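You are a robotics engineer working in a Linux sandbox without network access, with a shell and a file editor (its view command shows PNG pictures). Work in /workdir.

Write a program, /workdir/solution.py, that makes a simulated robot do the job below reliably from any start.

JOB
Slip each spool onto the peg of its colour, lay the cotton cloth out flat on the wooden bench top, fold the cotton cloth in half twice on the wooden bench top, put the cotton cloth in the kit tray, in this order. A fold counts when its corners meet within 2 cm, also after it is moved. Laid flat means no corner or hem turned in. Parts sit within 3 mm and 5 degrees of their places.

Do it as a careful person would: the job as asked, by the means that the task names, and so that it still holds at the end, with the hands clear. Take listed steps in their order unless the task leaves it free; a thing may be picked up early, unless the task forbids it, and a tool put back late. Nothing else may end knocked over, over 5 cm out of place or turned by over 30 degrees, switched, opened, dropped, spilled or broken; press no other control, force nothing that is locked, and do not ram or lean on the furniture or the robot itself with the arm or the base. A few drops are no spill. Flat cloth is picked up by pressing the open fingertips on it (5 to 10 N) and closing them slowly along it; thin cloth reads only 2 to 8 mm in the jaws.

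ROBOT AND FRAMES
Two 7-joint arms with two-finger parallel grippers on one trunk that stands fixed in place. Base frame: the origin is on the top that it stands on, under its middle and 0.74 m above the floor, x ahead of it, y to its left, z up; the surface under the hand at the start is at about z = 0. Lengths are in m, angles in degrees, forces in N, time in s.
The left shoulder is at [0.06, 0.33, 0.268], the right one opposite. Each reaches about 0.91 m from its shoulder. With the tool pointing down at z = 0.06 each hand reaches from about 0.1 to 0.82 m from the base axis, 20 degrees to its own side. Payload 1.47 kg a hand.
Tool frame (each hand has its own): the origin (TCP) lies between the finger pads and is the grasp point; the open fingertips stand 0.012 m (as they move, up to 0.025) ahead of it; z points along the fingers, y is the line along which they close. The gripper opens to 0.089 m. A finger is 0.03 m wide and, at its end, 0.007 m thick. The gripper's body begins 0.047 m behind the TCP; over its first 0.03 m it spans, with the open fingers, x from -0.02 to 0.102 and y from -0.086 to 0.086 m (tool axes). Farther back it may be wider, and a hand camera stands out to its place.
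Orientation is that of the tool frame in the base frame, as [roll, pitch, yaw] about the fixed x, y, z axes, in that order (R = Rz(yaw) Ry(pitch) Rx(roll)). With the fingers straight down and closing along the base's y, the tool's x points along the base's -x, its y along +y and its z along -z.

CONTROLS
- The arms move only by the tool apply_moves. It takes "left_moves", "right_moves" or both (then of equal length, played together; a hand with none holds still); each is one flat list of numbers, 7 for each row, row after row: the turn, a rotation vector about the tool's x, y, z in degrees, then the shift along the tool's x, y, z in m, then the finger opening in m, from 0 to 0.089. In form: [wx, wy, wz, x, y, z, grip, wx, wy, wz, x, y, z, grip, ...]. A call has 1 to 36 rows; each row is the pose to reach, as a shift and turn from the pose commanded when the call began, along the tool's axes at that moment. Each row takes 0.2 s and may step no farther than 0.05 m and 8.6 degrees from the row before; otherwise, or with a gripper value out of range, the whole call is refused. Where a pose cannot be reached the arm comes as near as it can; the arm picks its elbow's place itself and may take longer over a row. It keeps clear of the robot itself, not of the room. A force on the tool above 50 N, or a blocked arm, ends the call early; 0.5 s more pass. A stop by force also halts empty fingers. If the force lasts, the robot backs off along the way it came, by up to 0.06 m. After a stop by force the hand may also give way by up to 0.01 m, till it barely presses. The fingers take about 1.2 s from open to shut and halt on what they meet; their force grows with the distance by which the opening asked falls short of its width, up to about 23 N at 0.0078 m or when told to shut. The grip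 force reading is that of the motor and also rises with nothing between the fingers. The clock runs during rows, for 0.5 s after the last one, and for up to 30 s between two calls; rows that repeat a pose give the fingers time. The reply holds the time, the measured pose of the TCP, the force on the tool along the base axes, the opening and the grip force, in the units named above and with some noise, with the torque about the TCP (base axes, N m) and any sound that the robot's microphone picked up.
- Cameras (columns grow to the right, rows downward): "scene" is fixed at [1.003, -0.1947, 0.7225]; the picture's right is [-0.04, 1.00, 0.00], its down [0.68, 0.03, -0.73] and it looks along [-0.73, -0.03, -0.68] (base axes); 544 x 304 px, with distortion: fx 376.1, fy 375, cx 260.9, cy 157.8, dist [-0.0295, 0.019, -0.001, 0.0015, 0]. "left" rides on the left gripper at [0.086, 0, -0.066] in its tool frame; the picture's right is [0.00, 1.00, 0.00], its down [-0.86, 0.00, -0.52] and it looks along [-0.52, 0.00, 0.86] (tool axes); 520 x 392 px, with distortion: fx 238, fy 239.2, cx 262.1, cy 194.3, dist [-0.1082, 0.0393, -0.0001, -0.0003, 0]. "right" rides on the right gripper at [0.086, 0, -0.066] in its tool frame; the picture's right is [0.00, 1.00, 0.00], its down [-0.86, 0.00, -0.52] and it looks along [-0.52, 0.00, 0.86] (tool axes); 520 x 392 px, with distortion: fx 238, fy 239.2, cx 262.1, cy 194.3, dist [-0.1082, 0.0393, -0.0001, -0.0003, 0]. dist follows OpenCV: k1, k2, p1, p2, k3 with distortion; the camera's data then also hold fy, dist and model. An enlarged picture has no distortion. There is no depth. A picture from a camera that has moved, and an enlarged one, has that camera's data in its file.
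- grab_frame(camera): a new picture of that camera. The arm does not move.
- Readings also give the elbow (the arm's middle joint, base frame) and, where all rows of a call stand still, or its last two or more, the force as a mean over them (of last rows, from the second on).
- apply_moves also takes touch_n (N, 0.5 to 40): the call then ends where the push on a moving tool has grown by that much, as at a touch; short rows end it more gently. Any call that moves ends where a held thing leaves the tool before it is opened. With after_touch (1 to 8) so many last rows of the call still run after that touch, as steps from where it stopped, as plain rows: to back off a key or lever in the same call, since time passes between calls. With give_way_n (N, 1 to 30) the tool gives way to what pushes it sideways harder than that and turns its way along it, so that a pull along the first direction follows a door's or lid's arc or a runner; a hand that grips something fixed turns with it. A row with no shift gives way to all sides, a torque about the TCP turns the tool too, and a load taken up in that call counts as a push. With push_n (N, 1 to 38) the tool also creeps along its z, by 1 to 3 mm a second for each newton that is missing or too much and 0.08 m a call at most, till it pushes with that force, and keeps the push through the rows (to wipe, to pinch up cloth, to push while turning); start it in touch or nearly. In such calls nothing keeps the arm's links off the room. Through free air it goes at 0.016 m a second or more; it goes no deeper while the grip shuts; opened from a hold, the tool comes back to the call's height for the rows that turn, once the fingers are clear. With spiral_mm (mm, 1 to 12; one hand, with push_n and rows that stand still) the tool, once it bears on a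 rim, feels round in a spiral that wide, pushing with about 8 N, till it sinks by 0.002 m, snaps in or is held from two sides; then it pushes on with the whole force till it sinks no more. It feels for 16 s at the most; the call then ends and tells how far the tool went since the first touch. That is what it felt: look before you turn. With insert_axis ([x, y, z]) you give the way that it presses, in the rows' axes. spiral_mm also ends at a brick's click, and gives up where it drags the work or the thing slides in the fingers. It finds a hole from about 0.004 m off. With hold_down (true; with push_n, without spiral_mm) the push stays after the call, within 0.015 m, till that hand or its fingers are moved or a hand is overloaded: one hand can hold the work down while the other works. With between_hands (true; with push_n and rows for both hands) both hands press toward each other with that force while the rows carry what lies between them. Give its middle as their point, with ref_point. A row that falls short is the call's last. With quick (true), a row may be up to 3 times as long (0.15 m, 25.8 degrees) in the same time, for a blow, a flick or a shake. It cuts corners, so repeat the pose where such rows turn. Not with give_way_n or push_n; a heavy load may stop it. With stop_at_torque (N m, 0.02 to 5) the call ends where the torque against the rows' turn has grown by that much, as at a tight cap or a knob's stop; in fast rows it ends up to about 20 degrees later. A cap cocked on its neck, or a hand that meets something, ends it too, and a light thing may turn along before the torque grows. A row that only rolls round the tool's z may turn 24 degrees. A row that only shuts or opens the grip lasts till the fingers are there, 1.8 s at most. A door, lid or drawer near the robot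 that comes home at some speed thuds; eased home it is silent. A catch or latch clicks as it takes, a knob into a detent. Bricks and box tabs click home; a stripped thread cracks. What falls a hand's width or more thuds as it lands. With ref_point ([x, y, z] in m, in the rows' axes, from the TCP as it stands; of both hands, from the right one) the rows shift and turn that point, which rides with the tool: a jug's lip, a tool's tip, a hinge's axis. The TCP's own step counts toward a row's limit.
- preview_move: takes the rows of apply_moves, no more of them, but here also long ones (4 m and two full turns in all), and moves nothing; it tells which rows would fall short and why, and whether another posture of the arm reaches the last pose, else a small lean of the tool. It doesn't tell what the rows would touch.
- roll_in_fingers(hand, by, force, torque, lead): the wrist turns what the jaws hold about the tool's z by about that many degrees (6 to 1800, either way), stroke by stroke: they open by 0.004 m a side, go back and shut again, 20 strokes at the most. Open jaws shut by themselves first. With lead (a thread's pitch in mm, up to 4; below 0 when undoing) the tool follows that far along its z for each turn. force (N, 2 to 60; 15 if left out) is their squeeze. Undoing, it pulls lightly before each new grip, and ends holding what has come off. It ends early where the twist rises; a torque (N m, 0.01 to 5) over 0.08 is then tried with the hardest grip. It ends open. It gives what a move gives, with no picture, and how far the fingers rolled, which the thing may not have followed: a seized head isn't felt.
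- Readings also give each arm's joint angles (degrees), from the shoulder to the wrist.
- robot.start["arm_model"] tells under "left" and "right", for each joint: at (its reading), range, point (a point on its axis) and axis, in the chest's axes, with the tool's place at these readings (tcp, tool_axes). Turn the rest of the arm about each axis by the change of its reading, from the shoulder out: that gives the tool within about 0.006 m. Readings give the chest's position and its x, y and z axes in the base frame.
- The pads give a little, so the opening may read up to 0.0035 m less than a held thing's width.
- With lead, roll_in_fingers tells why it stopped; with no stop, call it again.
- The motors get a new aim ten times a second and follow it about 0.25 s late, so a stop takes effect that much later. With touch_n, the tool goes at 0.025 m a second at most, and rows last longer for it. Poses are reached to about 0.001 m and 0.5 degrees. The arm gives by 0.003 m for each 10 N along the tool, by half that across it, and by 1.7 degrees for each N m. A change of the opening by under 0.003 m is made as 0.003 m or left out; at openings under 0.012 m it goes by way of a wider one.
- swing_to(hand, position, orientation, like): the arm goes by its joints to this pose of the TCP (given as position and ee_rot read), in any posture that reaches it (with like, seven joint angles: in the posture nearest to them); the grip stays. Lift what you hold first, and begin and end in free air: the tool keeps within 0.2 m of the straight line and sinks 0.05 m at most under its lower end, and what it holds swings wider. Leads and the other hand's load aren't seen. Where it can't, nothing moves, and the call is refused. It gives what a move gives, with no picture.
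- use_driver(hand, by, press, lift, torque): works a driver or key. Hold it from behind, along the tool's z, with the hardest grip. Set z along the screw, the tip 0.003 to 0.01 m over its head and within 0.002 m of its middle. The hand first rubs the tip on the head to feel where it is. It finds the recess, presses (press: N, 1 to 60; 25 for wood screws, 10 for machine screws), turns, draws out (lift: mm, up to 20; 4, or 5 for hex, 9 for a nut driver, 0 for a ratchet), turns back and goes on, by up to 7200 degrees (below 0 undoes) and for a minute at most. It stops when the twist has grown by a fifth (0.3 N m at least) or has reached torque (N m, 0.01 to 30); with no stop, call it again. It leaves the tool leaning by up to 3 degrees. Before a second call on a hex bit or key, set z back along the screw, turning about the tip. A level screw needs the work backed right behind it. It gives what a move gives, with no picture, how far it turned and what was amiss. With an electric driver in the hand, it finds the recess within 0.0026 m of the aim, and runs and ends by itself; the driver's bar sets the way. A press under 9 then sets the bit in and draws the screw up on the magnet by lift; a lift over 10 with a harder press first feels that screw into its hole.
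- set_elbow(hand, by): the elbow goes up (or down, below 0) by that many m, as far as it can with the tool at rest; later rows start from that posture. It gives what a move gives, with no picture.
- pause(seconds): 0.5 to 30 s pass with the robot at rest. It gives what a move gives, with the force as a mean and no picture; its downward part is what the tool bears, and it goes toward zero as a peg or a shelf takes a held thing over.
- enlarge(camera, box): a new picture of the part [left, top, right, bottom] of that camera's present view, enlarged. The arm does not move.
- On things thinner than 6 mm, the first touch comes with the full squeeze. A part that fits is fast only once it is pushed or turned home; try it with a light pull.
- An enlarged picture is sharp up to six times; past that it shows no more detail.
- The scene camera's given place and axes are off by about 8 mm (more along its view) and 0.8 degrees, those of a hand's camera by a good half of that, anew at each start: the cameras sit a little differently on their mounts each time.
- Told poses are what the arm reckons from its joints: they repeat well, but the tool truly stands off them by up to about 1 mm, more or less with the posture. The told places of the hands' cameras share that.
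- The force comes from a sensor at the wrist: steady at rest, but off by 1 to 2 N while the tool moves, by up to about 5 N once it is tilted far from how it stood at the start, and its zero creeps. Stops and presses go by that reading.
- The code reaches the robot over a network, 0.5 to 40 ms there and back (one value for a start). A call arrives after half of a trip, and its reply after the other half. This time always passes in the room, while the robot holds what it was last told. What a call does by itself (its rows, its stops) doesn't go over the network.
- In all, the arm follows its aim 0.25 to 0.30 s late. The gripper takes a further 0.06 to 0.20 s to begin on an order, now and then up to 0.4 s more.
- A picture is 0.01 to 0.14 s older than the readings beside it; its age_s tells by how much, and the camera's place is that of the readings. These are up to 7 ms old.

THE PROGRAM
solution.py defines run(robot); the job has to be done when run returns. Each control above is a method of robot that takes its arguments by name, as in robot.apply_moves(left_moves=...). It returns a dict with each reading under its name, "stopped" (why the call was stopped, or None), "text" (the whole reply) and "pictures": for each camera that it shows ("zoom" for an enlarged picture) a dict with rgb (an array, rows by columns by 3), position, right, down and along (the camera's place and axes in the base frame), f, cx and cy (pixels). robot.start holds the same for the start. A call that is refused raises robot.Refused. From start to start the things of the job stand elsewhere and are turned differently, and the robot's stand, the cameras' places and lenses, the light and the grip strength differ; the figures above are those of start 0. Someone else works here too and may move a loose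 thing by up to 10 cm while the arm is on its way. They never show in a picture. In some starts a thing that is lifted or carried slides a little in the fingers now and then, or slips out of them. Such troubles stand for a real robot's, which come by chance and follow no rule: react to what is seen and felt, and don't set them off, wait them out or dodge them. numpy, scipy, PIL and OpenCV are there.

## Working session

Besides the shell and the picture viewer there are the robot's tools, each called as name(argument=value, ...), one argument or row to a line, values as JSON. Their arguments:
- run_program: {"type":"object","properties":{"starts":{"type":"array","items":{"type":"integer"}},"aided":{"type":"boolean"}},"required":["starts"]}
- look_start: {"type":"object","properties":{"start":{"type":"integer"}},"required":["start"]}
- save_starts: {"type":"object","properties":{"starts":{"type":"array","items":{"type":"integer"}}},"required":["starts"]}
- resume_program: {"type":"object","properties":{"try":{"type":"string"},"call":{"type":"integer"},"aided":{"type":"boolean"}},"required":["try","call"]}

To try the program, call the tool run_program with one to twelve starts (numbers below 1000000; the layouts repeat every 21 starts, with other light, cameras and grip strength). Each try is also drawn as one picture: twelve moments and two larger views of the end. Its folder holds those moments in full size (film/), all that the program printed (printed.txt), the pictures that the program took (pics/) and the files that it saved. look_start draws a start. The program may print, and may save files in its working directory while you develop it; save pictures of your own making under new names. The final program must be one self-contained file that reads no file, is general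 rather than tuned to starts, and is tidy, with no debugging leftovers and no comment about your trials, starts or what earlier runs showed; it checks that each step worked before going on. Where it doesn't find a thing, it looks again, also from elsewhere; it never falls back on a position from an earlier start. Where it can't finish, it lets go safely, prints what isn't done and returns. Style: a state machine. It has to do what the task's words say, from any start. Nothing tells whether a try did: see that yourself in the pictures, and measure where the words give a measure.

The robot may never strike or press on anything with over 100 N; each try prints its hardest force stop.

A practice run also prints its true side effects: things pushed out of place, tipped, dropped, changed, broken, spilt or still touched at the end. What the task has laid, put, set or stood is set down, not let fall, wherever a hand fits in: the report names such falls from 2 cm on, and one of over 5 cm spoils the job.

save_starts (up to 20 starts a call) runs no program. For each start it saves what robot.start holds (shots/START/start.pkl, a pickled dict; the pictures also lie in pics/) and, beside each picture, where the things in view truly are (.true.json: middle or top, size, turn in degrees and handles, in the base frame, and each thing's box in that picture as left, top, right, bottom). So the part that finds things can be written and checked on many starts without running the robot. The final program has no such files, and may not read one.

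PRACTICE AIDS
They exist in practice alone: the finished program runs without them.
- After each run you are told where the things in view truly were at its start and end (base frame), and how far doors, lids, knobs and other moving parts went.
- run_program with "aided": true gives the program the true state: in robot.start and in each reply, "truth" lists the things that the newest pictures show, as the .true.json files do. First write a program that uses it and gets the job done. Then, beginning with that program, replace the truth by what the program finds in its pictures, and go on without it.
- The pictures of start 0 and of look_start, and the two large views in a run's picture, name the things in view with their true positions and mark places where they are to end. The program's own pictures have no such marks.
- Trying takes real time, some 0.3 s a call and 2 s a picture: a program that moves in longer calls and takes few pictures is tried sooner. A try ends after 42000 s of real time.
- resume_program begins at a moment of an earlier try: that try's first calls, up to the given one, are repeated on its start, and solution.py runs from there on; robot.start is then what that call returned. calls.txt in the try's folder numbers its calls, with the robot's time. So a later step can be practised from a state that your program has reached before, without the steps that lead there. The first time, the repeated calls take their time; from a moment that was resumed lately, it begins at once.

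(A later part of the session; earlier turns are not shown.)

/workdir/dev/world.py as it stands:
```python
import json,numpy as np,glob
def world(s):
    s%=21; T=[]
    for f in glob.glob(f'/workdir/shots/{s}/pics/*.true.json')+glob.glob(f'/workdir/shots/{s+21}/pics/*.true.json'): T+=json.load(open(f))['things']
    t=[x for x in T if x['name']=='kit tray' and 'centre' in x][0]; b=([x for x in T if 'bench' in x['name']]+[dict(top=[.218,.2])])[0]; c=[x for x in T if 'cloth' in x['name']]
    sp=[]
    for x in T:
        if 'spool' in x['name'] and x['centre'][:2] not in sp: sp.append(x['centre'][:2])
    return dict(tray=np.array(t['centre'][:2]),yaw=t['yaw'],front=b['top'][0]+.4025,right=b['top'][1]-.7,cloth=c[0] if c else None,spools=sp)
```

```bash
cd /workdir; cat src/h_folds.py src/i_job.py
```

```text
# ---------------------------------------------------------------- folding and stowing

def ends_of(corners):
    """The rear and the front corners of a rectangle, each as a dict by hand."""
    pairs = min((np.roll(corners, k, axis=0) for k in range(4)), key=lambda c: unit(c[0] + c[1] - c[2] - c[3])[0]).reshape(2, 2, 2)
    return [dict(zip(('right', 'left'), sorted(pair, key=lambda corner: corner[1]))) for pair in pairs]


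def middle_of(pair):
    return (pair['left'] + pair['right']) / 2


def sideways(tips, z, heading=90, tilt=52, roll=0, toe=0, **more):
    """Waypoints for tilted hands that point at each other, `heading` running from the right one to the left one.

    Without roll, one finger of each lies above the other, and the cameras are on the side where the held cloth trails.
    Tilt and toe may be given for each hand.
    """
    ways = {}
    for h, tilt, toe in zip(HANDS, np.broadcast_to(tilt, 2), np.broadcast_to(toe, 2)):
        yaw, lean = heading - 90 - SIDE[h] * (roll + toe), tilt * towards(heading - 90 - SIDE[h] * (90 + toe))
        ways[h] = dict(p=[*tips[h], z] - finger_reach(0) * tool_axes(yaw, *lean)[:, 2], yaw=yaw, lean=lean, **more)
    return ways


def held(span, setting, **more):
    """Waypoints for hands that hold an edge of the cloth between them: its middle, its heading, the roll, two tilts and two toes."""
    x, y, z, heading, roll, *angles = setting
    tips = {h: [x, y] + SIDE[h] * towards(heading) * span / 2 for h in HANDS}
    return sideways(tips, z, heading, angles[:2], roll, angles[2:], grip=0.0, **more)


class Brink:
    """Layers of cloth stay in register if they are clamped by their faces, so their end is slid out over the bench's front edge."""
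    STICK_OUT = 0.025
    FINGER_LINE = 0.021
    DEEP = 0.022
    TOE = 6

    def __init__(self, rig, place, fingers):
        self.rig, self.place, self.fingers = rig, place, fingers

    def stick_out(self, corner):
        """How far a corner sticks out; drooping, it looks shorter from above."""
        seen = corner[0] - self.rig.front
        return seen + 0.2 * max(seen, 0)

    def ready(self, corners):
        return all(0.019 < self.stick_out(corner) < 0.034 for corner in ends_of(corners)[1].values())

    def ideal(self, lane, length):
        """The rear and front corners of a cloth folded to this length, with its end sticking out."""
        x = self.rig.front + self.STICK_OUT
        return [{h: np.array([x - back, lane + SIDE[h] * SIZE / 4]) for h in HANDS} for back in (length, 0.004)]

    def bring(self, corners):
        """Slides the folded cloth till its front end sticks out evenly."""
        rear, front = ends_of(corners)
        end = middle_of(front)
        run = unit(end - middle_of(rear) + dist(end, middle_of(rear)) * perp(unit(front['right'] - front['left'])))
        out, inset = self.stick_out(end), max(0.065, self.stick_out(end) + 0.035)
        spot = end - inset * run
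        shift = self.STICK_OUT - out + inset * (run[0] - 1)
        for hand, yaw in itertools.product(HANDS[::-1], (180, 90, 270)):
            way = dict(tip=[*spot, 0.012], yaw=yaw + bearing(run), lean=(0, 0), grip=OPEN)
            if self.fingers.slide({hand: way}, {hand: [dict(by=[shift, 0, 0], yaw=yaw, step=0.006, rows=4)]}):
                self.place.cloth_at = self.place.cloth_at + [shift, 0]
                return
        raise Trouble('the end of the cloth is out of reach')

    def tips(self, front):
        return {h: np.array([self.rig.front + self.FINGER_LINE, front[h][1] - SIDE[h] * self.DEEP]) for h in HANDS}

    def stages(self, front):
        """The waypoints for clamping these corners: hover, slip the fingers over them, shut."""
        def at(out, aside, z, grip, **more):
            return sideways({h: tip + [out, SIDE[h] * aside] for h, tip in self.tips(front).items()}, z, toe=self.TOE, grip=grip, **more)

        enter = in_turn(at(0.015, 0.035, -0.005, 0.07), at(0, 0.03, -0.005, 0.07, step=0.01), at(0, 0, -0.005, 0.07, step=0.012))
        return at(0.03, 0.05, 0.073, 0.07), enter, in_turn(at(0, 0, 0.003, 0.03, rows=5), at(0, 0, 0.003, 0.0))

    def clamp(self, front, *stages):
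        """Clamps these corners, if the stages can follow. Returns whether it did."""
        rig = self.rig
        hover, enter, shut = self.stages(front)
        if not rig.reach(hover, enter, shut, *stages):
            return False
        try:
            rig.go(enter)
            self.fingers.carry(shut)
        except Trouble:
            rig.move(in_turn({h: dict(grip=0.07) for h in HANDS}, {h: enter[h][0] for h in HANDS}, hover))
            raise
        return True

    def allows(self, front, *stages):
        hover, *more = self.stages(front)
        state = self.rig.stance(hover)
        return bool(state and self.rig.can(*more, *stages, state=state))

    @staticmethod
    def release(heading, grip, out, up):
        """Opens the fingers and draws the lower ones out from under the cloth."""
        return {h: [dict(grip=grip), dict(by=[*(out * SIDE[h] * towards(heading)), up], step=0.01), dict(by=[0, 0, 0.065])] for h in HANDS}


class Folding:
    """The two folds."""
    DRAW_DOWN = [(0.235, 0.195, 0), (0.145, 0.168, 0), (0.085, 0.125, 3), (0.015, 0.048, 10), (0, 0.028, 10)]
    TURN_OVER = [(0.06, 0.02), (0.2, 0.065), (0.35, 0.114), (0.5, 0.162), (0.56, 0.162), (0.7, 0.117), (0.82, 0.079), (0.94, 0.04), (1, 0.017)]

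    def __init__(self, rig, place, fingers, brink):
        self.rig, self.place, self.fingers, self.brink = rig, place, fingers, brink

    def first(self, corners):
        """Pinches the cloth up along its middle line and draws the hanging halves onto the bench, to lie square to its front edge."""
        rig, fingers = self.rig, self.fingers
        middles = (corners + np.roll(corners, 1, axis=0)) / 2
        lines = sorted(((middles[k], middles[k - 2]) for k in range(4)), key=lambda ends: (ends[0] - ends[1])[0])
        lanes = list(itertools.islice(filter(self.workable, self.place.lanes(SIZE + 0.012, SIZE / 4 + 0.01)), 3))
        off = both(dict(grip=0.02), dict(by=[0, 0.035, 0.008], rows=3), dict(z=0.12, lean=(0, 0), ease=True))
        for left, right in lines[:3]:
            across, middle, span = unit(left - right), (left + right) / 2, dist(left, right) - 0.032
            heading = bearing(across) % 360
            stances = fingers.stances({h: fingers.grips(h, middle + SIDE[h] * across * span / 2, heading + 90, 0.045) for h in HANDS})
            for lane, ways in itertools.product(lanes, stances):
                centre = np.array([rig.front - 0.012 - SIZE / 2, lane])
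                lift, lay = self.draw_down(middle, heading, span - 0.003, {h: ways[h]['yaw'] - heading for h in HANDS}, centre)
                if rig.reach(fingers.hover(ways), fingers.descent(ways), lift, lay, off):
                    fingers.pinch(ways, {h: -0.004 * SIDE[h] * across for h in HANDS})
                    fingers.carry(lift)
                    fingers.carry(lay)
                    rig.move(off)
                    self.place.cloth_at = centre
                    return
        raise Trouble('there is no way to make the first fold')

    def draw_down(self, middle, heading, span, yaws, centre):
        """One stage that lifts the middle line and turns it square to the front edge, and one that lays the halves down to the left."""
        def at(to_go):
            return centre + [0, SIZE / 4 - 0.01 - to_go]

        start, top = at(self.DRAW_DOWN[0][0]), self.DRAW_DOWN[0][1] + 0.015
        lift = [abreast(middle + (start - middle) * share ** 2, heading + (180 - heading) * share, span, top, yaws, grip=0.0, step=0.028, ease=True)
                for share in np.linspace(0, 1, 2 + int(abs(180 - heading) / 15))]
        lay = [abreast(at(to_go), 180, span, z, yaws, lean=(0, -lean), step=0.022, ease=True, rows=1 if k else 5)
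               for k, (to_go, z, lean) in enumerate(self.DRAW_DOWN)]
        return in_turn(*lift), in_turn(*lay)

    def workable(self, lane):
        """Whether the second fold can be made in this lane, even if the cloth lies a little off."""
        ends = (self.brink.ideal(lane + off, SIZE) for off in (-0.012, 0.012))
        return all(any(self.brink.allows(front, *stages) for stages in self.turn_overs(rear, front)) for rear, front in ends)

    def turn_overs(self, rear, front):
        """Ways to turn the clamped end over onto the rear end and let go of it."""
        brink = self.brink
        first = brink.tips(front)
        last = {h: rear[h] + [brink.stick_out(front[h]) - brink.FINGER_LINE + 0.001, -SIDE[h] * (brink.DEEP + 0.003)] for h in HANDS}
        for tilt in (48, 42, 36):
            path = [sideways({h: first[h] + k * (last[h] - first[h]) for h in HANDS}, z, tilt=52 + 12 * np.sin(np.pi * k) + (tilt - 52) * k,
                             roll=180 * k, toe=brink.TOE * (1 - k), grip=0.0, step=0.018) for k, z in self.TURN_OVER]
            yield in_turn(*path), brink.release(90, 0.012, 0.035, 0.013)

    def second(self, corners):
        rear, front = ends_of(corners)
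        for path, release in self.turn_overs(rear, front):
            if self.brink.clamp(front, path, release):
                self.fingers.carry(path)
                self.rig.move(release)
                self.place.cloth_at = middle_of(rear) + [SIZE / 4, 0]
                return
        raise Trouble('there is no way to make the second fold')


class Stowing:
    """Turns the folded cloth so that its open end sticks out, clamps all layers there, and lays it in the tray."""
    LIFT = [(0.01, 0.02, 8, 52, Brink.TOE), (0.08, 0.11, 50, 58, 0), (0.15, 0.19, 90, 60, 0)]
    LAY = [(0.19, 0.24), (0.19, 0.18), (0.14, 0.16), (0.08, 0.11), (0.02, 0.052), (0, 0.025)]

    def __init__(self, rig, place, fingers, brink):
        self.rig, self.place, self.fingers, self.brink = rig, place, fingers, brink

    def workable(self, lane):
        front = self.brink.ideal(lane, SIZE / 2)[1]
        return any(self.brink.allows(front, *stages) for stages in self.journeys(front))

    def turn_round(self, corners):
        rig, centre = self.rig, corners.mean(0)
        rear, front = ends_of(corners)
        askew = bearing(middle_of(front) - middle_of(rear))
        end = rig.front + self.brink.STICK_OUT - dist(middle_of(front), middle_of(rear)) / 2
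        for lane in filter(self.workable, self.place.lanes(0.29, 0.13, centre[1])[:12:3]):
            pivot = np.array([rig.front - 0.155, lane])
            for hand, sense in itertools.product(HANDS[::-1], (1, -1)):
                yaw = 90 * round(rig.arm[hand].azimuth(pivot) / 90) + 180 - 90 * sense
                way = dict(tip=[*centre, 0.014], yaw=yaw + askew, lean=(0, 0), grip=OPEN)
                path = [dict(by=[*(pivot - centre), 0], yaw=yaw, step=0.009), *(dict(yaw=yaw + sense * turn, rows=10) for turn in (60, 120, 180)),
                        dict(by=[end - pivot[0], 0, 0], step=0.008)]
                if self.fingers.slide({hand: way}, {hand: path}):
                    self.place.cloth_at = np.array([end, lane])
                    return
        raise Trouble('there is no way to turn the folded cloth round')

    def layings(self, span):
        """Ways to lay the hanging cloth in the large compartment, the squarest first, as the first and the last setting of the hands."""
        rig, tray, (run, height) = self.rig, self.place.tray, self.LAY[0]
        square = (bearing(tray.along) - 45) % 90 + 45
        headings = sorted((abs(askew) / 6 + abs(axis + askew - 90) / 30, axis + askew)
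                          for axis in (square - 90, square, square + 90) for askew in (0, 8, -8, 15, -15))
        for (_, heading), (roll, rolled) in itertools.product(headings[:7], ((140, 180), (90, 0))):
            start, end = (tray.bay + (SIZE / 4 - to_go) * towards(heading - 90 + rolled) for to_go in (run, 0))
            lasts = (np.array([*end, self.LAY[-1][1], heading, rolled, left, right, 0, 0]) for right in (24, 32, 42) for left in (46, 34))
            for last in itertools.islice((last for last in lasts if rig.stance(held(span, last), spare=0.004)), 4):
                left, right = last[5:7]
                firsts = (np.array([*start, height, heading, roll, *angles])
                          for angles in ((left, right, 0, 0), (left, 50, 0, 20), (left, 40, 0, -25), (left, 55, 0, -45), (60, 50, 30, 20)))
                for first in itertools.islice((first for first in firsts if rig.stance(held(span, first), spare=0.01)), 2):
                    yield first, last

    def journeys(self, front):
        """Ways to carry the clamped cloth to the tray, lay it down and let go of it."""
        tips, (run, height) = self.brink.tips(front), self.LAY[0]
        (x, y), span = middle_of(tips), dist(*tips.values()) - 0.003
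        lift = [[x - back, y, z, 90, roll, tilt, tilt, toe, toe] for back, z, roll, tilt, toe in self.LIFT]
        for first, last in self.layings(span):
            top = np.array([*lift[-1][:2], height, 90, first[4], 52, 52, 0, 0])
            over = [top + np.r_[[k] * 5, [min(2 * k, 1)] * 4] * (first - top) for k in np.linspace(0, 1, 5)]
            lay = [last + to_go / run * (first - last) for to_go, _ in self.LAY]
            for setting, (_, z) in zip(lay, self.LAY):
                setting[2] = z
            yield (in_turn(*(held(span, setting, step=0.021) for setting in lift + over)),
                   in_turn(*(held(span, setting, step=0.016, rows=1 if k else 6) for k, setting in enumerate(lay))),
                   self.brink.release(last[3], 0.018, 0.027, 0.027))

    def stow(self, corners):
        front = ends_of(corners)[1]
        for journey, lay, release in self.journeys(front):
            if self.brink.clamp(front, journey, lay, release):
                self.fingers.carry(journey)
                self.place.cloth_at = self.place.tray.bay
                self.fingers.carry(lay)
                self.rig.move(release)
                return
        raise Trouble('there is no way to carry the cloth to the tray')


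# ---------------------------------------------------------------- the state machine

class Job:
    """Each state is a method that does one step and returns the name of the next state."""
    LIMITS = dict(survey=3, mount_spools=8, feel_edge=3, inspect=90, spread=20, haul=20, fold_once=6, bring_out=14, fold_twice=6,
                  turn_round=5, stow=5, finish=2)
    SHAPES = [((0.343, 0.38), (0.343, 0.38), 0.009), ((0.165, 0.186), (0.34, 0.372), 0.014), ((0.16, 0.19), (0.16, 0.192), 0.016)]

    def __init__(self, robot):
        self.rig = Rig(robot)
        self.place = Workplace(self.rig)
        self.fingers = Fingers(self.rig, self.place)
        self.spreading, self.brink = (part(self.rig, self.place, self.fingers) for part in (Spreading, Brink))
        self.folding, self.stowing = (part(self.rig, self.place, self.fingers, self.brink) for part in (Folding, Stowing))
        self.visits = collections.Counter()
        self.cloth = self.corners = None
        self.folds, self.turned, self.failures = 0, False, 0
        self.done = dict.fromkeys(('spools on their pegs', 'cloth folded twice', 'cloth in the tray'), False)

    def survey(self):
        self.place.survey(aside=0.03 * (self.visits['survey'] - 1))
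        return 'mount_spools'

    def mount_spools(self):
        self.place.see_tray()
        tray = self.place.tray
        self.done['spools on their pegs'] = len(tray.filled) == len(tray.pegs)
        if self.done['spools on their pegs']:
            return 'feel_edge'
        if not tray.loose:
            raise Trouble('a spool is missing')
        spools = Spools(self.rig, self.place)
        while tray.loose:
            spools.mount(tray.loose.pop(0))
        return 'mount_spools'

    def feel_edge(self):
        self.place.feel_front()
        return 'inspect'

    def inspect(self):
        """Looks at the cloth, checks the step before and picks the next one."""
        self.cloth = self.place.see_cloth((0.25, 0.24, 0.17)[self.folds], 0 if self.spreading.laid else None)
        self.place.mind_tray()
        self.corners = self.cloth.rectangle(*self.SHAPES[self.folds])
        if self.corners is None or self.failures >= 3:
            self.folds, self.corners = 0, None
        self.done['cloth folded twice'] = self.folds == 2
        self.done['cloth in the tray'] = self.place.tray.holds(self.cloth.outline)
        if self.folds == 0:
            if self.cloth.outline[:, 0].max() > self.rig.front - 0.003 and self.failures < 2:
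                return 'haul'
            return 'spread' if self.corners is None else 'fold_once'
        if self.folds == 2 and self.done['cloth in the tray']:
            return 'finish'
        if self.folds == 2 and not self.turned:
            return 'turn_round'
        if not self.brink.ready(self.corners):
            return 'bring_out'
        return 'fold_twice' if self.folds == 1 else 'stow'

    def spread(self):
        self.spreading.spread(self.cloth, two_handed=self.failures % 2 == 0)

    def haul(self):
        self.spreading.haul(self.cloth)

    def fold_once(self):
        self.folding.first(self.corners)
        self.folds = 1

    def bring_out(self):
        self.brink.bring(self.corners)

    def fold_twice(self):
        self.folding.second(self.corners)
        self.folds, self.turned = 2, False

    def turn_round(self):
        self.stowing.turn_round(self.corners)
        self.turned = True

    def stow(self):
        self.stowing.stow(self.corners)

    def finish(self):
        self.rig.reach({hand: self.place.parked(hand) for hand in HANDS})
        return 'end'

    def recover(self, state):
        """Lets go of what is held, and returns the state to go on with."""
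        early = state in ('survey', 'mount_spools', 'feel_edge')
        with contextlib.suppress(Trouble):
            if early:
                self.rig.rise(HANDS, 0.13)
            else:
                self.failures += 1
                self.fingers.let_go(self.spreading.home())
        return state if early or state == 'finish' else 'inspect'

    def run(self):
        state = 'survey'
        while self.visits[state] < self.LIMITS.get(state, 0):
            self.visits[state] += 1
            try:
                state = getattr(self, state)()
                if state is None:
                    state, self.failures = 'inspect', 0
            except Trouble as trouble:
                print(f'{state}: {trouble}')
                state = self.recover(state)
        missing = [part for part, done in self.done.items() if not done]
        print('Not done: ' + ', '.join(missing) if missing else 'The job is done.')


def run(robot):
    Job(robot).run()
```

```bash
cd /workdir; cat dev/build.sh dev/hooks.py dev/resume.py dev/e26.py dev/seq.py dev/spr2.py dev/dryall.sh; wc -l dev/fake.py; cat dev/vis.py
```

```text
#!/bin/bash
# build.sh        -> dev/try.py (with hooks) ; build.sh dev -> solution.py with hooks ; build.sh final -> solution.py without
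cd /workdir; cat src/*.py dev/hooks.py $2 > dev/try.py
[ "$1" = dev ] && cp dev/try.py solution.py
[ "$1" = final ] && cat src/*.py > solution.py
true


# ---- development hooks (not part of the final program)
import os, pickle, time, traceback
START = int(os.getcwd().split('start')[-1].split('_')[0])
_LOG = open('log.txt', 'w')
def log(*a): print(' '.join(map(str, a)).replace('np.float64', '').replace('np.', ''), file=_LOG, flush=True)
def print(*a, **k):
    import builtins
    builtins.print(*a, **(k or dict(file=_LOG, flush=True)))
def mm(x): return np.round(np.asarray(x, float) * 1000).astype(int).tolist()
class Dev: t = 0; n = 0; truth = None; t0 = time.time(); tag = ''; job = None; why = None; cloth = None
def tcloth(): return Dev.cloth
def tspread():
    c = np.array(Dev.cloth['own_corners']); d = sorted(dist(a, b) for i, a in enumerate(c) for b in c[:i]); return mm([d[1], d[-1]])
def show(tag=''):
    c = tcloth()
    if c: log('TRUE', tag, 'call', Dev.n, mm(c['own_corners']), 'open', c['lies_open'], 'top', c['top_z'], 'spread', tspread())
_call = Rig.call
def _logged(self, control, **kw):
    r = _call(self, control, **kw)
    Dev.n += 1
    if r.get('truth'):
        Dev.truth = r['truth']; Dev.cloth = next((t for t in Dev.truth if 'cloth' in t['name'] and 'own_corners' in t), Dev.cloth)
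    if 'left_position' in r and not r.get('pictures'):
        opt = ' '.join(f'{k}={v}' for k, v in kw.items() if k not in ('left_moves', 'right_moves', 'like', 'position', 'orientation', 'hand', 'insert_axis'))
        Dev.t = r['time_s']
        for h in HANDS:
            if h + '_moves' in kw or kw.get('hand') == h:
                log(f"  [{Dev.n}] t={r['time_s']} {h[0]}{' swing' * (control == 'swing_to')} p={self.position(h).round(4).tolist()} o={[round(x) for x in self.pose(h)[3:6]]} F={r[h+'_force']} w={self.width(h)} gf={r[h+'_gripper_force']} j={[round(x) for x in self.joints(h)]} {opt} {'STOP '+r['stopped'][:110] if r['stopped'] else ''}")
        if 'spiral_mm' in kw: log('   TEXT', r.get('text', '')[-300:].replace('\n', ' '))
    return r
Rig.call = _logged
_view = Eyes._view
def _view2(self, hand, picture):
    v = _view(self, hand, picture)
    if type(self.rig.robot).__name__ != 'Fake' or os.environ.get('KEEP'):
        pickle.dump(dict(pic=picture, cam=hand, truth=Dev.truth, wood=v.wood, fix=self.fix[hand], r={k: x for k, x in self.rig.now.items() if k not in ('pictures', 'truth', 'text', 'arm_model')}), open(f"k{Dev.n:03d}_{Dev.tag}_{hand}.pkl", 'wb'))
    return v
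Eyes._view = _view2
def explain(rig,balls):
    R=Arm.RADII; out={}
    D=spatial.distance.cdist(balls['left'],balls['right'])-R[:,None]-R; out['arms%s'%(tuple(int(i) for i in np.unravel_index(D.argmin(),D.shape)),)]=D.min()
    out['rack']=(np.linalg.norm(np.maximum(balls['right'][:,:2]-[rig.RACK_FRONT,rig.right_edge-0.015],0),axis=1)-R).min()
    for h,own in balls.items():
        h=h[0]; out[h+'wall']=(own[:,0]-R).min()-rig.REAR_LIMIT
        out[h+'bench']=(np.linalg.norm(np.maximum(own[Arm.PALM,::2]-[rig.front,0],0),axis=1)-R[Arm.PALM]).min()
        out[h+'sway']=rig.ELBOW_SWAY-abs((own[5,:2]-own[2,:2])@perp(unit(own[11,:2]-own[2,:2])))
        D=spatial.distance.cdist(own,rig.things[:,:3])-R[:,None]-rig.things[:,3]; i,j=np.unravel_index(D.argmin(),D.shape); out[f"{h}{i}{'pole' if j<len(Rig.POLE) else 'spool' if j>=len(rig.things)-4 else 'rim'}"]=D.min()
        out[h+'self']=(np.linalg.norm(own[Arm.HAND,None]-own[:3],axis=2)-R[Arm.HAND,None]-R[:3]).min()+0.015
    k=min(out,key=out.get); return f'{k}{out[k]*1000:.0f}'
class Lazy:
    def __init__(s, *a): s.a = a
    def __repr__(s): return explain(*s.a)
_inv, _gap = Arm.inverse, Rig.gap
def _inv2(self, q, position, rot, **k):
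    r = _inv(self, q, position, rot, **k)
    if r is None: Dev.why = f'IK{self.hand[0]}{mm(position)}{np.round(q).astype(int).tolist()}'.replace(' ', '')
    return r
def _gap2(self, balls):
    v = _gap(self, balls)
    if v < 0:
        Dev.why = Lazy(self, dict(balls))
    return v
Arm.inverse, Rig.gap = _inv2, _gap2
def _state(name):
    f = getattr(Job, name)
    def g(self):
        Dev.job = self; Dev.tag = name + (str(self.folds) if name == 'inspect' else ''); c0 = time.process_time()
        log('STATE', name, 't', Dev.t, 'real', round(time.time() - Dev.t0))
        if name in globals().get('STOP_AT', ()) or time.time() - Dev.t0 > globals().get('MAX_REAL', 5400): return 'end'
        try:
            r = f(self)
        except Trouble as e:
            log('TROUBLE', e, [f'{x.name}:{x.lineno}' for x in traceback.extract_tb(e.__traceback__)[1:]], Dev.why); show('trouble'); raise
        except Exception:
            log('CRASH', traceback.format_exc()); raise
        if name == 'survey':
            p = self.place; log('SURVEY', 'front', mm(self.rig.front), 'right', mm(self.rig.right_edge), 'tray', mm(p.tray.centre), 'cloth', mm(p.cloth_at), {h: (mm(x[:3]), np.degrees(x[3:]).round(2).tolist()) for h, x in p.eyes.fix.items()})
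        if name == 'mount_spools': log('SPOOLS', [(mm(t['centre']), t['tilt']) for t in Dev.truth or [] if 'spool' in t['name']], 'filled', self.place.tray.filled, 'pegs', mm(list(self.place.tray.pegs.values())))
        if name == 'feel_edge': log('FRONT', round(self.rig.front, 4))
        if name == 'inspect':
            c = self.cloth; fr = c.frame()
            log('SEEN', Dev.tag, 'area', round(c.area / SIZE ** 2, 3), 'cut', int(c.cut.sum()), fr and ('corners', mm(fr[0]), 'sides', mm(np.linalg.norm(fr[0] - np.roll(fr[0], 1, 0), axis=1)), 'gaps', mm(fr[1])), '->', r); show(Dev.tag)
        if time.process_time() - c0 > 5: log('  cpu', round(time.process_time() - c0))
        return r
    setattr(Job, name, g)
for _n in Job.LIMITS: _state(_n)
def _trace(cls, name, say):
    f = getattr(cls, name)
    def g(self, *a, **k):
        try: r = f(self, *a, **k)
        except Trouble: log(name.upper(), 'failed', say(self, None, *a, **k)); raise
        log(name.upper(), say(self, r, *a, **k)); return r
    setattr(cls, name, g)
_w = lambda s: [(s.rig.width(h), s.rig.now[h + '_gripper_force']) for h in HANDS]
_trace(Fingers, 'pinch', lambda s, r, ways, d: ({h: (mm(w['tip'][:2]), round(w['yaw']), np.round(w['lean']).tolist()) for h, w in ways.items()}, _w(s)))
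_trace(Spreading, 'lay_by', lambda s, r, facing, ends: (r, facing, [(mm(ends[h][0].place), round(ends[h][0].clean, 2)) for h in HANDS], r and (mm(s.place.cloth_at), mm(s.overhang - 0.05))))
_trace(Spreading, 'draw', lambda s, r, c, f, t: (r, mm(c.place), round(c.clean, 2), mm(t)))
_trace(Brink, 'clamp', lambda s, r, front, *a: (r, {h: mm(x) for h, x in front.items()}, _w(s)) if r is not False else (r, Dev.why))
_trace(Folding, 'first', lambda s, r, *a: mm(s.place.cloth_at))
_trace(Stowing, 'stow', lambda s, r, *a: (mm(s.place.tray.bay), round(bearing(s.place.tray.along)), s.rig.pose('left')[3:6].round().tolist()))
_trace(Spools, 'slip_on', lambda s, r, peg, tilt: (r, np.round(peg * 1000, 1).tolist(), tilt, round(s.height(), 4)))
_share = hanging_share
def hanging_share(view, left, right):
    v = _share(view, left, right); log('HANG', round(v, 3), 'span', mm(dist(left, right))); show('hang')
    pickle.dump(dict(pic=view.picture, cam='scene', truth=Dev.truth, wood=view.wood, tips=(left, right), r={}), open(f'k{Dev.n:03d}_hang_scene.pkl', 'wb')); return v


def resumed(robot, pkl):
    """A Job for a resumed try, with what the earlier try had found."""
    d = pickle.load(open(pkl, 'rb')); s0 = pickle.load(open(f'/workdir/shots/{START}/start.pkl', 'rb')) if START < 40 else None
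    for k in ('arm_model', 'chest position'):
        if k not in robot.start: robot.start[k] = s0[k]
    if 'left_position' not in robot.start: robot.start.update(d['r'])
    job = Dev.job = Job(robot); place = job.place
    line = [l for l in open(os.path.dirname(pkl) + '/log.txt') if l.startswith('SURVEY')][0].split()
    job.rig.front, job.rig.right_edge = int(line[2]) / 1000, int(line[4]) / 1000
    import glob
    for h in HANDS:
        x = pickle.load(open(sorted(glob.glob(os.path.dirname(pkl) + f'/k*_{h}.pkl'))[-1], 'rb'))
        place.eyes.fix[h], place.eyes.wood[h] = x['fix'], x['wood']
        place.eyes.wide(h)
    line = [l for l in open(os.path.dirname(pkl) + '/log.txt') if l.startswith('SPOOLS')][-1]
    pegs = np.array(eval(line.split('pegs')[1])) / 1000
    centre = np.array(eval([l for l in open(os.path.dirname(pkl) + '/log.txt') if l.startswith('SURVEY')][0].split('tray')[1].split('cloth')[0])) / 1000
    place.tray = Tray(pegs, list(COLOURS), centre - pegs.mean(0))
    job.rig.things = np.vstack([Rig.POLE, place.tray.balls()])
    return job
def snap(tag, centre, half=0.06, hands=HANDS, heights=(0, 0.06)):
    Dev.tag = tag
    for h in hands:
        c = centre[h] if isinstance(centre, dict) else centre
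        Dev.job.place.eyes.close(h, np.array(c), half, heights)
    show(tag)
def scene(tag, centre, half=0.2, z=0.05):
    rig = Dev.job.rig; p = pickle.load(open(f'/workdir/shots/{START % 21}/start.pkl', 'rb'))['pictures']['scene']
    q = View(p, np.eye(3), np.ones(3)).project([[*centre, z]])[0]; w = half * 376 / 0.9
    box = [int(np.clip(q[0] - w, 0, 544 - 2 * w)), int(np.clip(q[1] - w * 0.56, 0, 304 - 1.12 * w))]; box += [int(box[0] + 2 * w), int(box[1] + 1.12 * w)]
    if type(rig.robot).__name__ == 'Fake': return
    pic = rig.call('enlarge', camera='scene', box=box)['pictures']['zoom']
    pickle.dump(dict(pic=pic, cam='scene', truth=Dev.truth, r={}), open(f'k{Dev.n:03d}_{tag}_scene.pkl', 'wb')); show(tag)


_carry = Fingers.carry
def _carry2(self, ways):
    try: _carry(self, ways)
    finally:
        if Dev.tag.startswith('stow'):
            p = (self.rig.position('left') + self.rig.position('right')) / 2
            scene('stow', p[:2], 0.25, max(p[2] - 0.08, 0))
Fingers.carry = _carry2
_run = run
def run(robot):
    global STOP_AT
    if robot.start['time_s'] < 1:
        def no_spools(self):
            self.place.see_tray(); self.done['spools on their pegs'] = True; return 'feel_edge'
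        Job.mount_spools = no_spools; STOP_AT = ('stow',)
        return _run(robot)
    job = resumed(robot, '/workdir/runs/027_start29/k136_inspect0_right.pkl')
    job.place.cloth_at = np.array([0.37, -0.06]); job.spreading.laid = True
    Job.survey = lambda self: 'feel_edge'
    job.run()
MAX_REAL = 3600
import sys,glob,re
run=sys.argv[1]; starts=sys.argv[2:]
for d in sorted(glob.glob(f'/workdir/runs/{run}_start*'),key=lambda d:int(d.split('start')[-1])):
    s=d.split('start')[-1]
    if starts and s not in starts: continue
    out=[];hang=''
    for l in open(d+'/log.txt'):
        w=l.split()
        if l.startswith('TRUE inspect'): out.append(f"[{w[3]}:{l.split('open')[1].split()[0]}"+(f"/{l.split('spread')[1].strip(' []'+chr(10)).split(', ')[w[1][-1]=='2']}" if w[1][-1]!='0' else '')+']')
        elif l.startswith('HANG'): hang=f' H{float(w[1]):.2f},{w[3]}'
        elif l.startswith('LAY_BY (True'):
            m=eval(l[7:]); out.append(f"L{m[1]}({m[2][0][1]},{m[2][1][1]}{hang})")
        elif l.startswith('DRAW (True'): out.append(f"d({eval(l[5:])[2]})")
        elif l.startswith('TROUBLE'): out.append('!<'+l[8:].split(' [')[0][:45]+'>')
        elif l.startswith('CRASH'): out.append('CRASH')
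        elif l.startswith('STATE') and w[1] not in ('inspect','spread','survey','feel_edge'): out.append(dict(haul='h',fold_once='F1',bring_out='b',fold_twice='F2',turn_round='R',stow='STOW',finish='FIN',mount_spools='M').get(w[1],w[1]))
    last=[l for l in open(d+'/log.txt') if l.startswith('STATE')][-1].split()
    print(s,' '.join(out),'t',last[3],'real',last[5],'\n')
# spr2.py run start:call ...  replays the choice of `spread` on saved views
import os; os.environ['OMP_NUM_THREADS']=os.environ['OPENBLAS_NUM_THREADS']='1'
import sys,time; sys.path.insert(0,'/workdir/dev')
from fake import *
import vis
ns=load(8,'/workdir/dev/try.py'); globals().update({k:v for k,v in ns.items() if k not in ("print","__name__")})
def setup(run,s,k):
    n=int(s)%21; f=Fake(n,ns); job=Dev.job=Job(f); rig=job.rig; w=f.w; rig.right_edge=w['right']; rig.front=w['front']
    tray=job.place.tray=Tray(np.array(f.pegs),list(COLOURS),w['tray']-np.mean(f.pegs,0)); rig.things=np.vstack([Rig.POLE,tray.balls()])
    v=vis.load(glob.glob(f'/workdir/runs/{run}_start{s}/k{int(k):03d}_*.pkl')[0]); c=[t for t in v.truth if 'own_corners' in t][0]
    for h in HANDS:
        q=v.r[h+'_joint angles']; f._set(h,v.r[h+'_position'],Rotation.from_euler('xyz',v.r[h+'_ee_rot'],degrees=True).as_matrix(),q)
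    rig.now=dict(f.r); cloth=Cloth(v,np.array(c['centre'][:2]),0.35); job.place.cloth_at=cloth.centre; Dev.tag='spread'
    return job,cloth,np.array(c['own_corners'])
if __name__=='__main__':
  for a in sys.argv[2:]:
    job,cloth,C=setup(sys.argv[1],*a.split(':')); sp=job.spreading; rig=job.rig
    print(a,mm(C[:,:2]))
    for wv,p,q in cloth.hems()[:4]:
        for facing,ends in sp.shares(p,q):
            spots={h:sp.spot(*ends[h]) for h in HANDS}; g={h:job.fingers.grips(h,*spots[h]) for h in HANDS}; Dev.why=None; st=job.fingers.stances(g); why=str(Dev.why)
            saved=copy.deepcopy(rig.robot.r)
            try: r=sp.lay_by(facing,ends)
            except Trouble as e: r=e
            print('  ',round(wv,2),facing,[(mm(spots[h][0]),round(spots[h][1]%360),round(ends[h][0].clean,2),len(g[h])) for h in HANDS],'stances',len(st),why[:40],'->',r,str(Dev.why)[:60])
            rig.robot.r=saved; rig.now=dict(saved)
#!/bin/bash
cd /workdir; echo ${@:-$(seq 0 20)} | tr ' ' '\n' | xargs -P 2 -I{} sh -c 'python3 dev/dry.py {} 2>&1 | tail -3' | sort -n
101 dev/fake.py
import pickle,glob,sys,os,numpy as np,cv2,time,json
ns={}
exec(''.join(open(f).read() for f in sorted(glob.glob('/workdir/src/*.py'))),ns); globals().update(ns)
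np.set_printoptions(precision=3,suppress=True,linewidth=200)
def load(f,fix=None):
    d=pickle.load(open(f,'rb')); h=d.get('cam') or ('left' if 'left' in f[-10:] else 'right' if 'right' in f[-10:] else 'scene')
    w=wood_colour(d['pic']['rgb']); w=d.get('wood',np.array([205.,171,140])) if w is None else w
    if fix is None: fix=d.get('fix',np.zeros(6))
    v=View(d['pic'],Rotation.from_euler('xyz',d['r'][h+'_ee_rot'],degrees=True).as_matrix() if h!='scene' else np.eye(3),w,fix); v.truth=d['truth']; v.r=d['r']; v.name=f; v.hand=h; return v
def dirs(run): return sorted(glob.glob(f'/workdir/runs/{run}_start*'),key=lambda d:int(d.split('start')[-1]))
def show(rgb): return np.ascontiguousarray(np.clip(rgb*[205,171,140],0,255).astype(np.uint8))
def montage(ims,cols,scale=1.0,path='/workdir/dev/v.png'):
    ims=[cv2.resize(np.clip(i,0,255).astype(np.uint8),None,fx=scale,fy=scale,interpolation=cv2.INTER_AREA) for i in ims]
    H=max(i.shape[0] for i in ims); W=max(i.shape[1] for i in ims)
    ims=[cv2.copyMakeBorder(i if i.ndim==3 else np.dstack([i]*3),0,H-i.shape[0],0,W-i.shape[1],0,0) for i in ims]
    while len(ims)%cols: ims.append(ims[0]*0)
    cv2.imwrite(path,np.vstack([np.hstack(ims[i:i+cols]) for i in range(0,len(ims),cols)])[...,::-1])
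if os.path.exists('/workdir/dev/v.png'): os.remove('/workdir/dev/v.png')
```

```bash
cd /workdir; cat dev/fake.py; ls runs/034_start22 | head -40; python3 dev/seq.py 034 | cut -c1-260 | head -150
```

```text
# kinematic stand-in for the robot with a crude renderer and a scripted cloth, to catch errors offline
import pickle,numpy as np,json,glob,os,sys,cv2
from scipy.spatial.transform import Rotation
from world import world
WOOD=np.array([205.,171,140]); HANDS=('left','right')
def tinted(t,g): return WOOD*g*np.exp([t[0],0,t[1]])
def tw(a): return np.array([np.cos(np.radians(a)),np.sin(np.radians(a))])
def perp(v): return np.array([-v[1],v[0]])
def unit(v): return v/np.linalg.norm(v)
class Fake:
    class Refused(Exception): pass
    def __init__(s,n,ns):
        s.start=pickle.load(open(f'/workdir/shots/{n}/start.pkl','rb')); s.ns=ns; s.w=w=world(n); s.rng=np.random.default_rng(n)
        s.r=dict(s.start); s.r['pictures']={}
        s.arm={h:ns['Arm'](h,s.start['arm_model'][h],np.array(s.start['chest position'])) for h in HANDS}
        t=cv2.GaussianBlur(s.rng.normal(size=(1200,1200)).astype(np.float32),(0,0),2.0); s.tex=1+0.035*t/t.std()
        u=tw(w['yaw']); v=perp(u); s.cols=list(ns['COLOURS'].values())
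        s.pegs=[w['tray']+0.1275*v+a*u for a in (.09,.03,-.03,-.09)]
        sp=[]
        for p in w['spools']:
            if all(np.linalg.norm(np.subtract(p,q))>0.02 for q in sp): sp.append(np.array(p))
        s.spools=sp; s.held={h:None for h in HANDS}; s.lays=0; s.closed={}
        c=np.array(w['cloth']['own_corners'])[:,:2]; s.hem(c[2],c[3],0.13); s.log=[]
    def hem(s,a,b,depth):
        e=unit(b-a); n=perp(e); s.poly=np.array([a,b,b+n*0.06,(a+b)/2+n*depth*0.8,a+n*0.06]); s.origin=(a+b)/2; s.e=e
    def rect(s,c,t,L,W,e,origin):
        p=perp(t); s.poly=np.array([c+t*L/2*i+p*W/2*j for i,j in ((1,-1),(1,1),(-1,1),(-1,-1))]); s.e=e; s.origin=origin
    def R(s,h): return Rotation.from_euler('xyz',s.r[h+'_ee_rot'],degrees=True).as_matrix()
    def P(s,h): return np.array(s.r[h+'_position'])
    def _set(s,h,p,R,q):
        s.r[h+'_position']=list(p); s.r[h+'_ee_rot']=list(Rotation.from_matrix(R).as_euler('xyz',degrees=True)); s.r[h+'_joint angles']=list(q)
    def swing_to(s,hand,position,orientation,like):
        s._set(hand,position,Rotation.from_euler('xyz',orientation,degrees=True).as_matrix(),like); s.r['time_s']=round(s.r['time_s']+3.5,1); return dict(s.r)
    def apply_moves(s,left_moves=None,right_moves=None,**o):
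        tag=s.ns['Dev'].tag; before={h:(s.P(h),s.R(h)) for h in HANDS}; released=[]
        if left_moves and right_moves: assert len(left_moves)==len(right_moves)
        for h,m in (('left',left_moves),('right',right_moves)):
            if m is None: continue
            m=np.array(m).reshape(-1,7); p0=s.P(h); R0=s.R(h); q=np.array(s.r[h+'_joint angles']); pp,Rp=p0,R0; assert len(m)<=36
            if tag=='spread' and h=='left' and o.get('touch_n',9)<2: m=m.copy(); d=np.linalg.norm(p0-s.P('right')); m[:,3:6]*=(0.329-d)/(0.345-d)
            for row in m:
                p=p0+R0@row[3:6]; R=R0@Rotation.from_rotvec(row[:3],degrees=True).as_matrix()
                assert np.linalg.norm(p-pp)<=0.05 and s.ns['turn_between'](R,Rp)<=8.6,('row too long',np.linalg.norm(p-pp),s.ns['turn_between'](R,Rp))
                q2=s.arm[h].inverse(q,p,R,steps=30,spare=0); q=q if q2 is None else q2; pp,Rp=p,R
            s._set(h,p,R,q); g=m[-1,6]; pad=(p+0.012*R[:,2])
            if g==0 and s.held[h] is None:
                k=[i for i,x in enumerate(s.spools) if np.linalg.norm(x-pad[:2])<0.01]
                s.held[h]=k[0] if k and tag=='mount_spools' else 'cloth'; s.closed[h]=pad[:2]
            elif g>0.01 and s.held[h] is not None:
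                if s.held[h]=='cloth': released.append(h)
                else: s.spools[s.held[h]]=(before[h][0]+0.012*before[h][1][:,2])[:2]
                s.held[h]=None
            s.r[h+'_width']=g if s.held[h] is None else 0.004 if s.held[h]=='cloth' else 0.033; s.r[h+'_gripper_force']=22 if g==0 else 0
            if 'push_n' in o and tag in ('haul','bring_out','turn_round') and (h=='right' or right_moves is None):
                D=R@R0.T; s.poly=(s.poly-p0[:2])@D[:2,:2].T+p[:2]; s.origin=s.poly.mean(0)
        if released:
            mid=np.mean([before[h][0][:2] for h in released],axis=0); X=np.array([1.,0])
            if tag=='spread' and len(released)==2:
                s.lays+=1; s.rect(mid+[0.009-0.325+0.1775,0],X,0.355,0.355,perp(X),mid)
                if s.lays<int(os.environ.get('LAYS',1)): p=s.poly; s.poly=np.array([p[0],p[1]-0.06*perp(X),p[1]-0.12*X,p[2],p[3]])
            elif tag=='spread':
                a,b=s.poly[:2].copy(); d=mid-s.closed[released[0]]; near=np.linalg.norm(a-s.closed[released[0]])<np.linalg.norm(b-s.closed[released[0]])
                if near: a=a+d; b=a+unit(b-a)*min(np.linalg.norm(b-a),0.28)
                else: b=b+d; a=b+unit(a-b)*min(np.linalg.norm(b-a),0.28)
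                s.hem(a,b,0.16)
            elif tag=='fold_once': s.rect(mid+[0,0.01-0.0885],X,0.355,0.177,X,mid)
            elif tag=='fold_twice': c=np.array([s.poly[:,0].min()+0.089,s.poly[:,1].mean()]); s.rect(c,X,0.177,0.177,X,c)
            elif tag=='stow':
                d=s.ns['Dev'].job.place.tray.bay; t=tw(s.w['yaw']); s.rect(d,t,0.177,0.177,t,d)
        if tag=='feel_edge' and o.get('touch_n')==3:
            s.r['right_position'][0]=s.w['front']+0.0196; return dict(s.r,stopped='touch')
        s.r['time_s']=round(s.r['time_s']+0.5+0.2*(len(left_moves or right_moves)//7),1); return dict(s.r)
    def pause(s,seconds): return dict(s.r)
    def camera(s,h):
        R=s.R(h); return dict(position=s.P(h)+R@[0.086,0,-0.066],right=R@[0,1,0.],down=R@[-0.8562,0,-0.5167],along=R@[-0.5167,0,0.8562],f=238.,cx=262.1,cy=194.3)
    def render(s,c):
        X,Y=np.meshgrid((np.arange(520)-c['cx'])/c['f'],(np.arange(392)-c['cy'])/c['f']); ray=X[...,None]*c['right']+Y[...,None]*c['down']+c['along']
        k=-1/np.minimum(ray[...,2:],-1e-3); at=lambda z:c['position'][:2]+ray[...,:2]*k*(c['position'][2]-z)
        p=at(0); on=(p[...,0]<s.w['front']+0.011)&(p[...,1]>s.w['right']-0.015); q=np.where(on[...,None],p,at(-0.74)); q=((q+1.2)/0.002).astype(np.float32)
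        im=cv2.remap(s.tex,q[...,0],q[...,1],cv2.INTER_LINEAR,borderMode=cv2.BORDER_WRAP)[...,None]*WOOD
        def disc(x,r,z,col):
            d=at(z)-x; im[d[...,0]**2+d[...,1]**2<r*r]=col
        for x,col in zip(s.pegs,s.cols): disc(x,0.021,0.007,tinted(col,0.5))
        p=at(0.003); inside=np.zeros(p.shape[:2],bool)
        for a,b in zip(s.poly,np.roll(s.poly,-1,0)):
            inside^=((a[1]>p[...,1])!=(b[1]>p[...,1]))&(p[...,0]<(b[0]-a[0])*(p[...,1]-a[1])/(b[1]-a[1]+1e-12)+a[0])
        inside&=p[...,0]<s.w['front']+0.021
        white=np.cos(2*np.pi*((p-s.origin)@s.e-0.0045)/0.0236)>0.75
        im[inside]=tinted((-0.45,0.65),0.55); im[inside&white]=tinted((-0.2,0.25),1.1)
        for i,x in enumerate(s.spools):
            if i in s.held.values(): continue
            for z in (0.008,0.016,0.024,0.032,0.04): disc(x,0.015,z,tinted(s.cols[i],0.5))
            disc(x,0.017,0.048,tinted((-0.1,0.02),1.2)); disc(x,0.005,0.048,WOOD*0.3)
        return dict(c,rgb=np.clip(cv2.GaussianBlur(im,(0,0),0.6)-4,0,255).astype(np.uint8))
    def grab_frame(s,camera): return dict(stopped=None,pictures={camera:s.start['pictures']['scene'] if camera=='scene' else s.render(s.camera(camera))})
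    def enlarge(s,camera,box):
        c=s.camera(camera); k=520/(box[2]-box[0])/1.07; assert min(box)>=0 and box[2]<=520 and box[3]<=392
        c.update(f=238*k,cx=260+(c['cx']-(box[0]+box[2])/2)*k,cy=196+(c['cy']-(box[1]+box[3])/2)*k); return dict(stopped=None,pictures={'zoom':s.render(c)})
def load(n,path='/workdir/solution.py'):
    os.makedirs(f'/tmp/start{n}',exist_ok=True); os.chdir(f'/tmp/start{n}')
    ns={}; exec(compile(open(path).read(),path,'exec'),ns); ns['hanging_share']=lambda *a:0.95; return ns
calls.txt
film
film.png
k003_survey_left.pkl
k004_survey_right.pkl
k007_survey_left.pkl
k008_survey_right.pkl
k011_survey_left.pkl
k012_survey_right.pkl
k014_survey_left.pkl
k015_survey_right.pkl
k018_survey_left.pkl
k024_inspect0_right.pkl
k025_inspect0_left.pkl
k034_hang_scene.pkl
k042_inspect0_right.pkl
k043_inspect0_left.pkl
k055_inspect0_right.pkl
k056_inspect0_left.pkl
k071_inspect1_right.pkl
k072_inspect1_left.pkl
k078_inspect1_right.pkl
k079_inspect1_left.pkl
k085_inspect1_right.pkl
k086_inspect1_left.pkl
k092_inspect1_right.pkl
k093_inspect1_left.pkl
k104_inspect0_right.pkl
k105_inspect0_left.pkl
k116_inspect0_right.pkl
k117_inspect0_left.pkl
k125_inspect0_right.pkl
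k126_inspect0_left.pkl
k135_inspect0_right.pkl
k136_inspect0_left.pkl
k145_inspect0_right.pkl
k146_inspect0_left.pkl
k156_inspect0_right.pkl
k157_inspect0_left.pkl
k167_hang_scene.pkl
22 [25:0.26] L0(0.15,0.79 H0.85,327) [43:0.78] h [56:0.99] F1 [72:0.51/10] b [79:0.53/11] b [86:0.52/10] b [93:0.51/10] h [105:0.5] h [117:0.52] d(0.91) [126:0.45] d(0.96) [136:0.41] d(0.72) [146:0.37] d(0.0) [157:0.32] !<no safe path> [180:0.26] d(0.73) [194:

23 [26:0.25] L0(0.01,0.14 H0.43,263) [45:0.6] h [58:0.64] L180(0.0,0.9 H0.59,307) [77:0.63] h [90:0.65] L180(0.05,0.94 H0.54,266) [109:0.7] h [122:0.71] L180(0.0,0.92 H0.57,280) [141:0.61] h [154:0.61] L180(0.0,0.95 H0.65,323) [173:0.65] h [186:0.67] L180(0.08

24 [23:0.21] d(0.02) [37:0.31] d(0.0) [51:0.21] d(0.0) [60:0.21] d(0.32) [72:0.25] L0(0.0,0.84 H0.50,244) [91:0.51] h [104:0.6] h [117:0.59] L0(0.02,0.72 H0.59,252) [136:0.59] h [149:0.66] L180(0.25,0.22 H0.55,192) [168:0.53] h [181:0.55] L180(0.01,0.9 H0.68,2

25 [26:0.29] L0(0.03,0.81 H0.17,263) [45:0.7] h [58:0.78] h [71:0.82] h [84:0.86] L180(0.88,0.77 H0.30,321) [98:0.85] h [111:0.86] L180(0.71,0.89 H0.30,330) [129:0.84] L180(0.9,0.83 H0.27,333) [147:0.85] L180(0.92,0.93 H0.30,331) [165:0.84] L180(0.91,0.9 H0.28

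26 [28:0.23] d(0.1) [40:0.45] d(0.0) [54:0.51] d(0.75) [68:0.46] d(0.59) [82:0.41] d(0.48) [96:0.41] d(0.06) [110:0.48] L180(0.65,0.42 H0.32,349) [128:0.47] d(0.04) [139:0.47] d(0.07) [150:0.42] !<no safe path> [168:0.24] d(0.0) [178:0.23] L0(0.24,0.01 H0.18,3

27 [24:0.24] d(0.24) [38:0.38] L0(0.0,0.67 H0.18,273) [57:0.53] h [70:0.63] h [83:0.72] h [96:0.77] h [109:0.84] h [122:0.92] h [135:0.92] d(0.96) [149:0.85] !<no safe path> [180:0.25] h [193:0.31] h !<swing_to was refused: it found no way there; > [197:0.31] 

28 !<the left camera sees too little bare wood> [36:0.29] !<no safe path> [51:0.82] h [64:0.88] h [77:0.93] h [90:0.97] h [103:0.97] h [116:0.97] L0(0.85,0.9 H0.36,329) [130:0.82] h [143:0.89] h [156:0.95] L180(0.85,0.93 H0.39,330) [174:0.85] h [187:0.85] !<no

30 [24:0.28] d(0.0) [38:0.61] L0(0.05,0.88 H0.56,288) [57:0.65] h [70:0.7] h [83:0.75] L180(0.51,0.95 H0.71,245) [102:0.71] h [115:0.72] L180(0.9,0.95 H0.88,331) [133:0.66] h [146:0.99] h [159:1.0] F1 [175:0.51/11] b [182:0.51/11] F2 [196:0.26/9] R [205:0.26/2

31 [27:0.24] !<swing_to was refused: it found no way there; > [32:0.24] !<swing_to was refused: it found no way there; > [36:0.24] !<swing_to was refused: it found no way there; > [41:0.24] !<swing_to was refused: it found no way there; > [45:0.24] !<swing_to 

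33 [26:0.24] L0(0.8,0.44 H0.70,340) [44:0.87] h [57:0.96] h [70:0.97] L180(0.95,0.95 H0.78,330) [88:0.8] h [101:1.0] h [114:1.0] F1 [130:0.5/54] b [137:0.5/54] F2 [151:0.27/54] R [160:0.27/52] b [168:0.25/52] STOW t 322.1 real 1996 

36 [27:0.23] L0(0.25,0.0 H0.42,289) [46:0.63] h [59:0.74] h [72:0.81] h [85:0.82] !<no safe path> [107:0.32] d(0.06) [121:0.25] !<no safe path> [143:0.31] d(0.01) [154:0.33] !<no safe path> [180:0.25] d(0.71) [191:0.25] !<no safe path> [214:0.28] d(0.0) [228:0

38 [27:0.23] d(0.1) [41:0.45] L0(0.04,0.75 H0.51,308) [59:0.47] h [72:0.49] L180(0.14,0.95 H0.56,233) [91:0.62] h [104:0.65] L180(0.0,0.94 H0.62,260) [123:0.63] L180(0.0,0.79 H0.57,257) [142:0.65] L180(0.15,0.93 H0.73,296) [157:0.62] h [170:0.83] h [183:0.83] 
```

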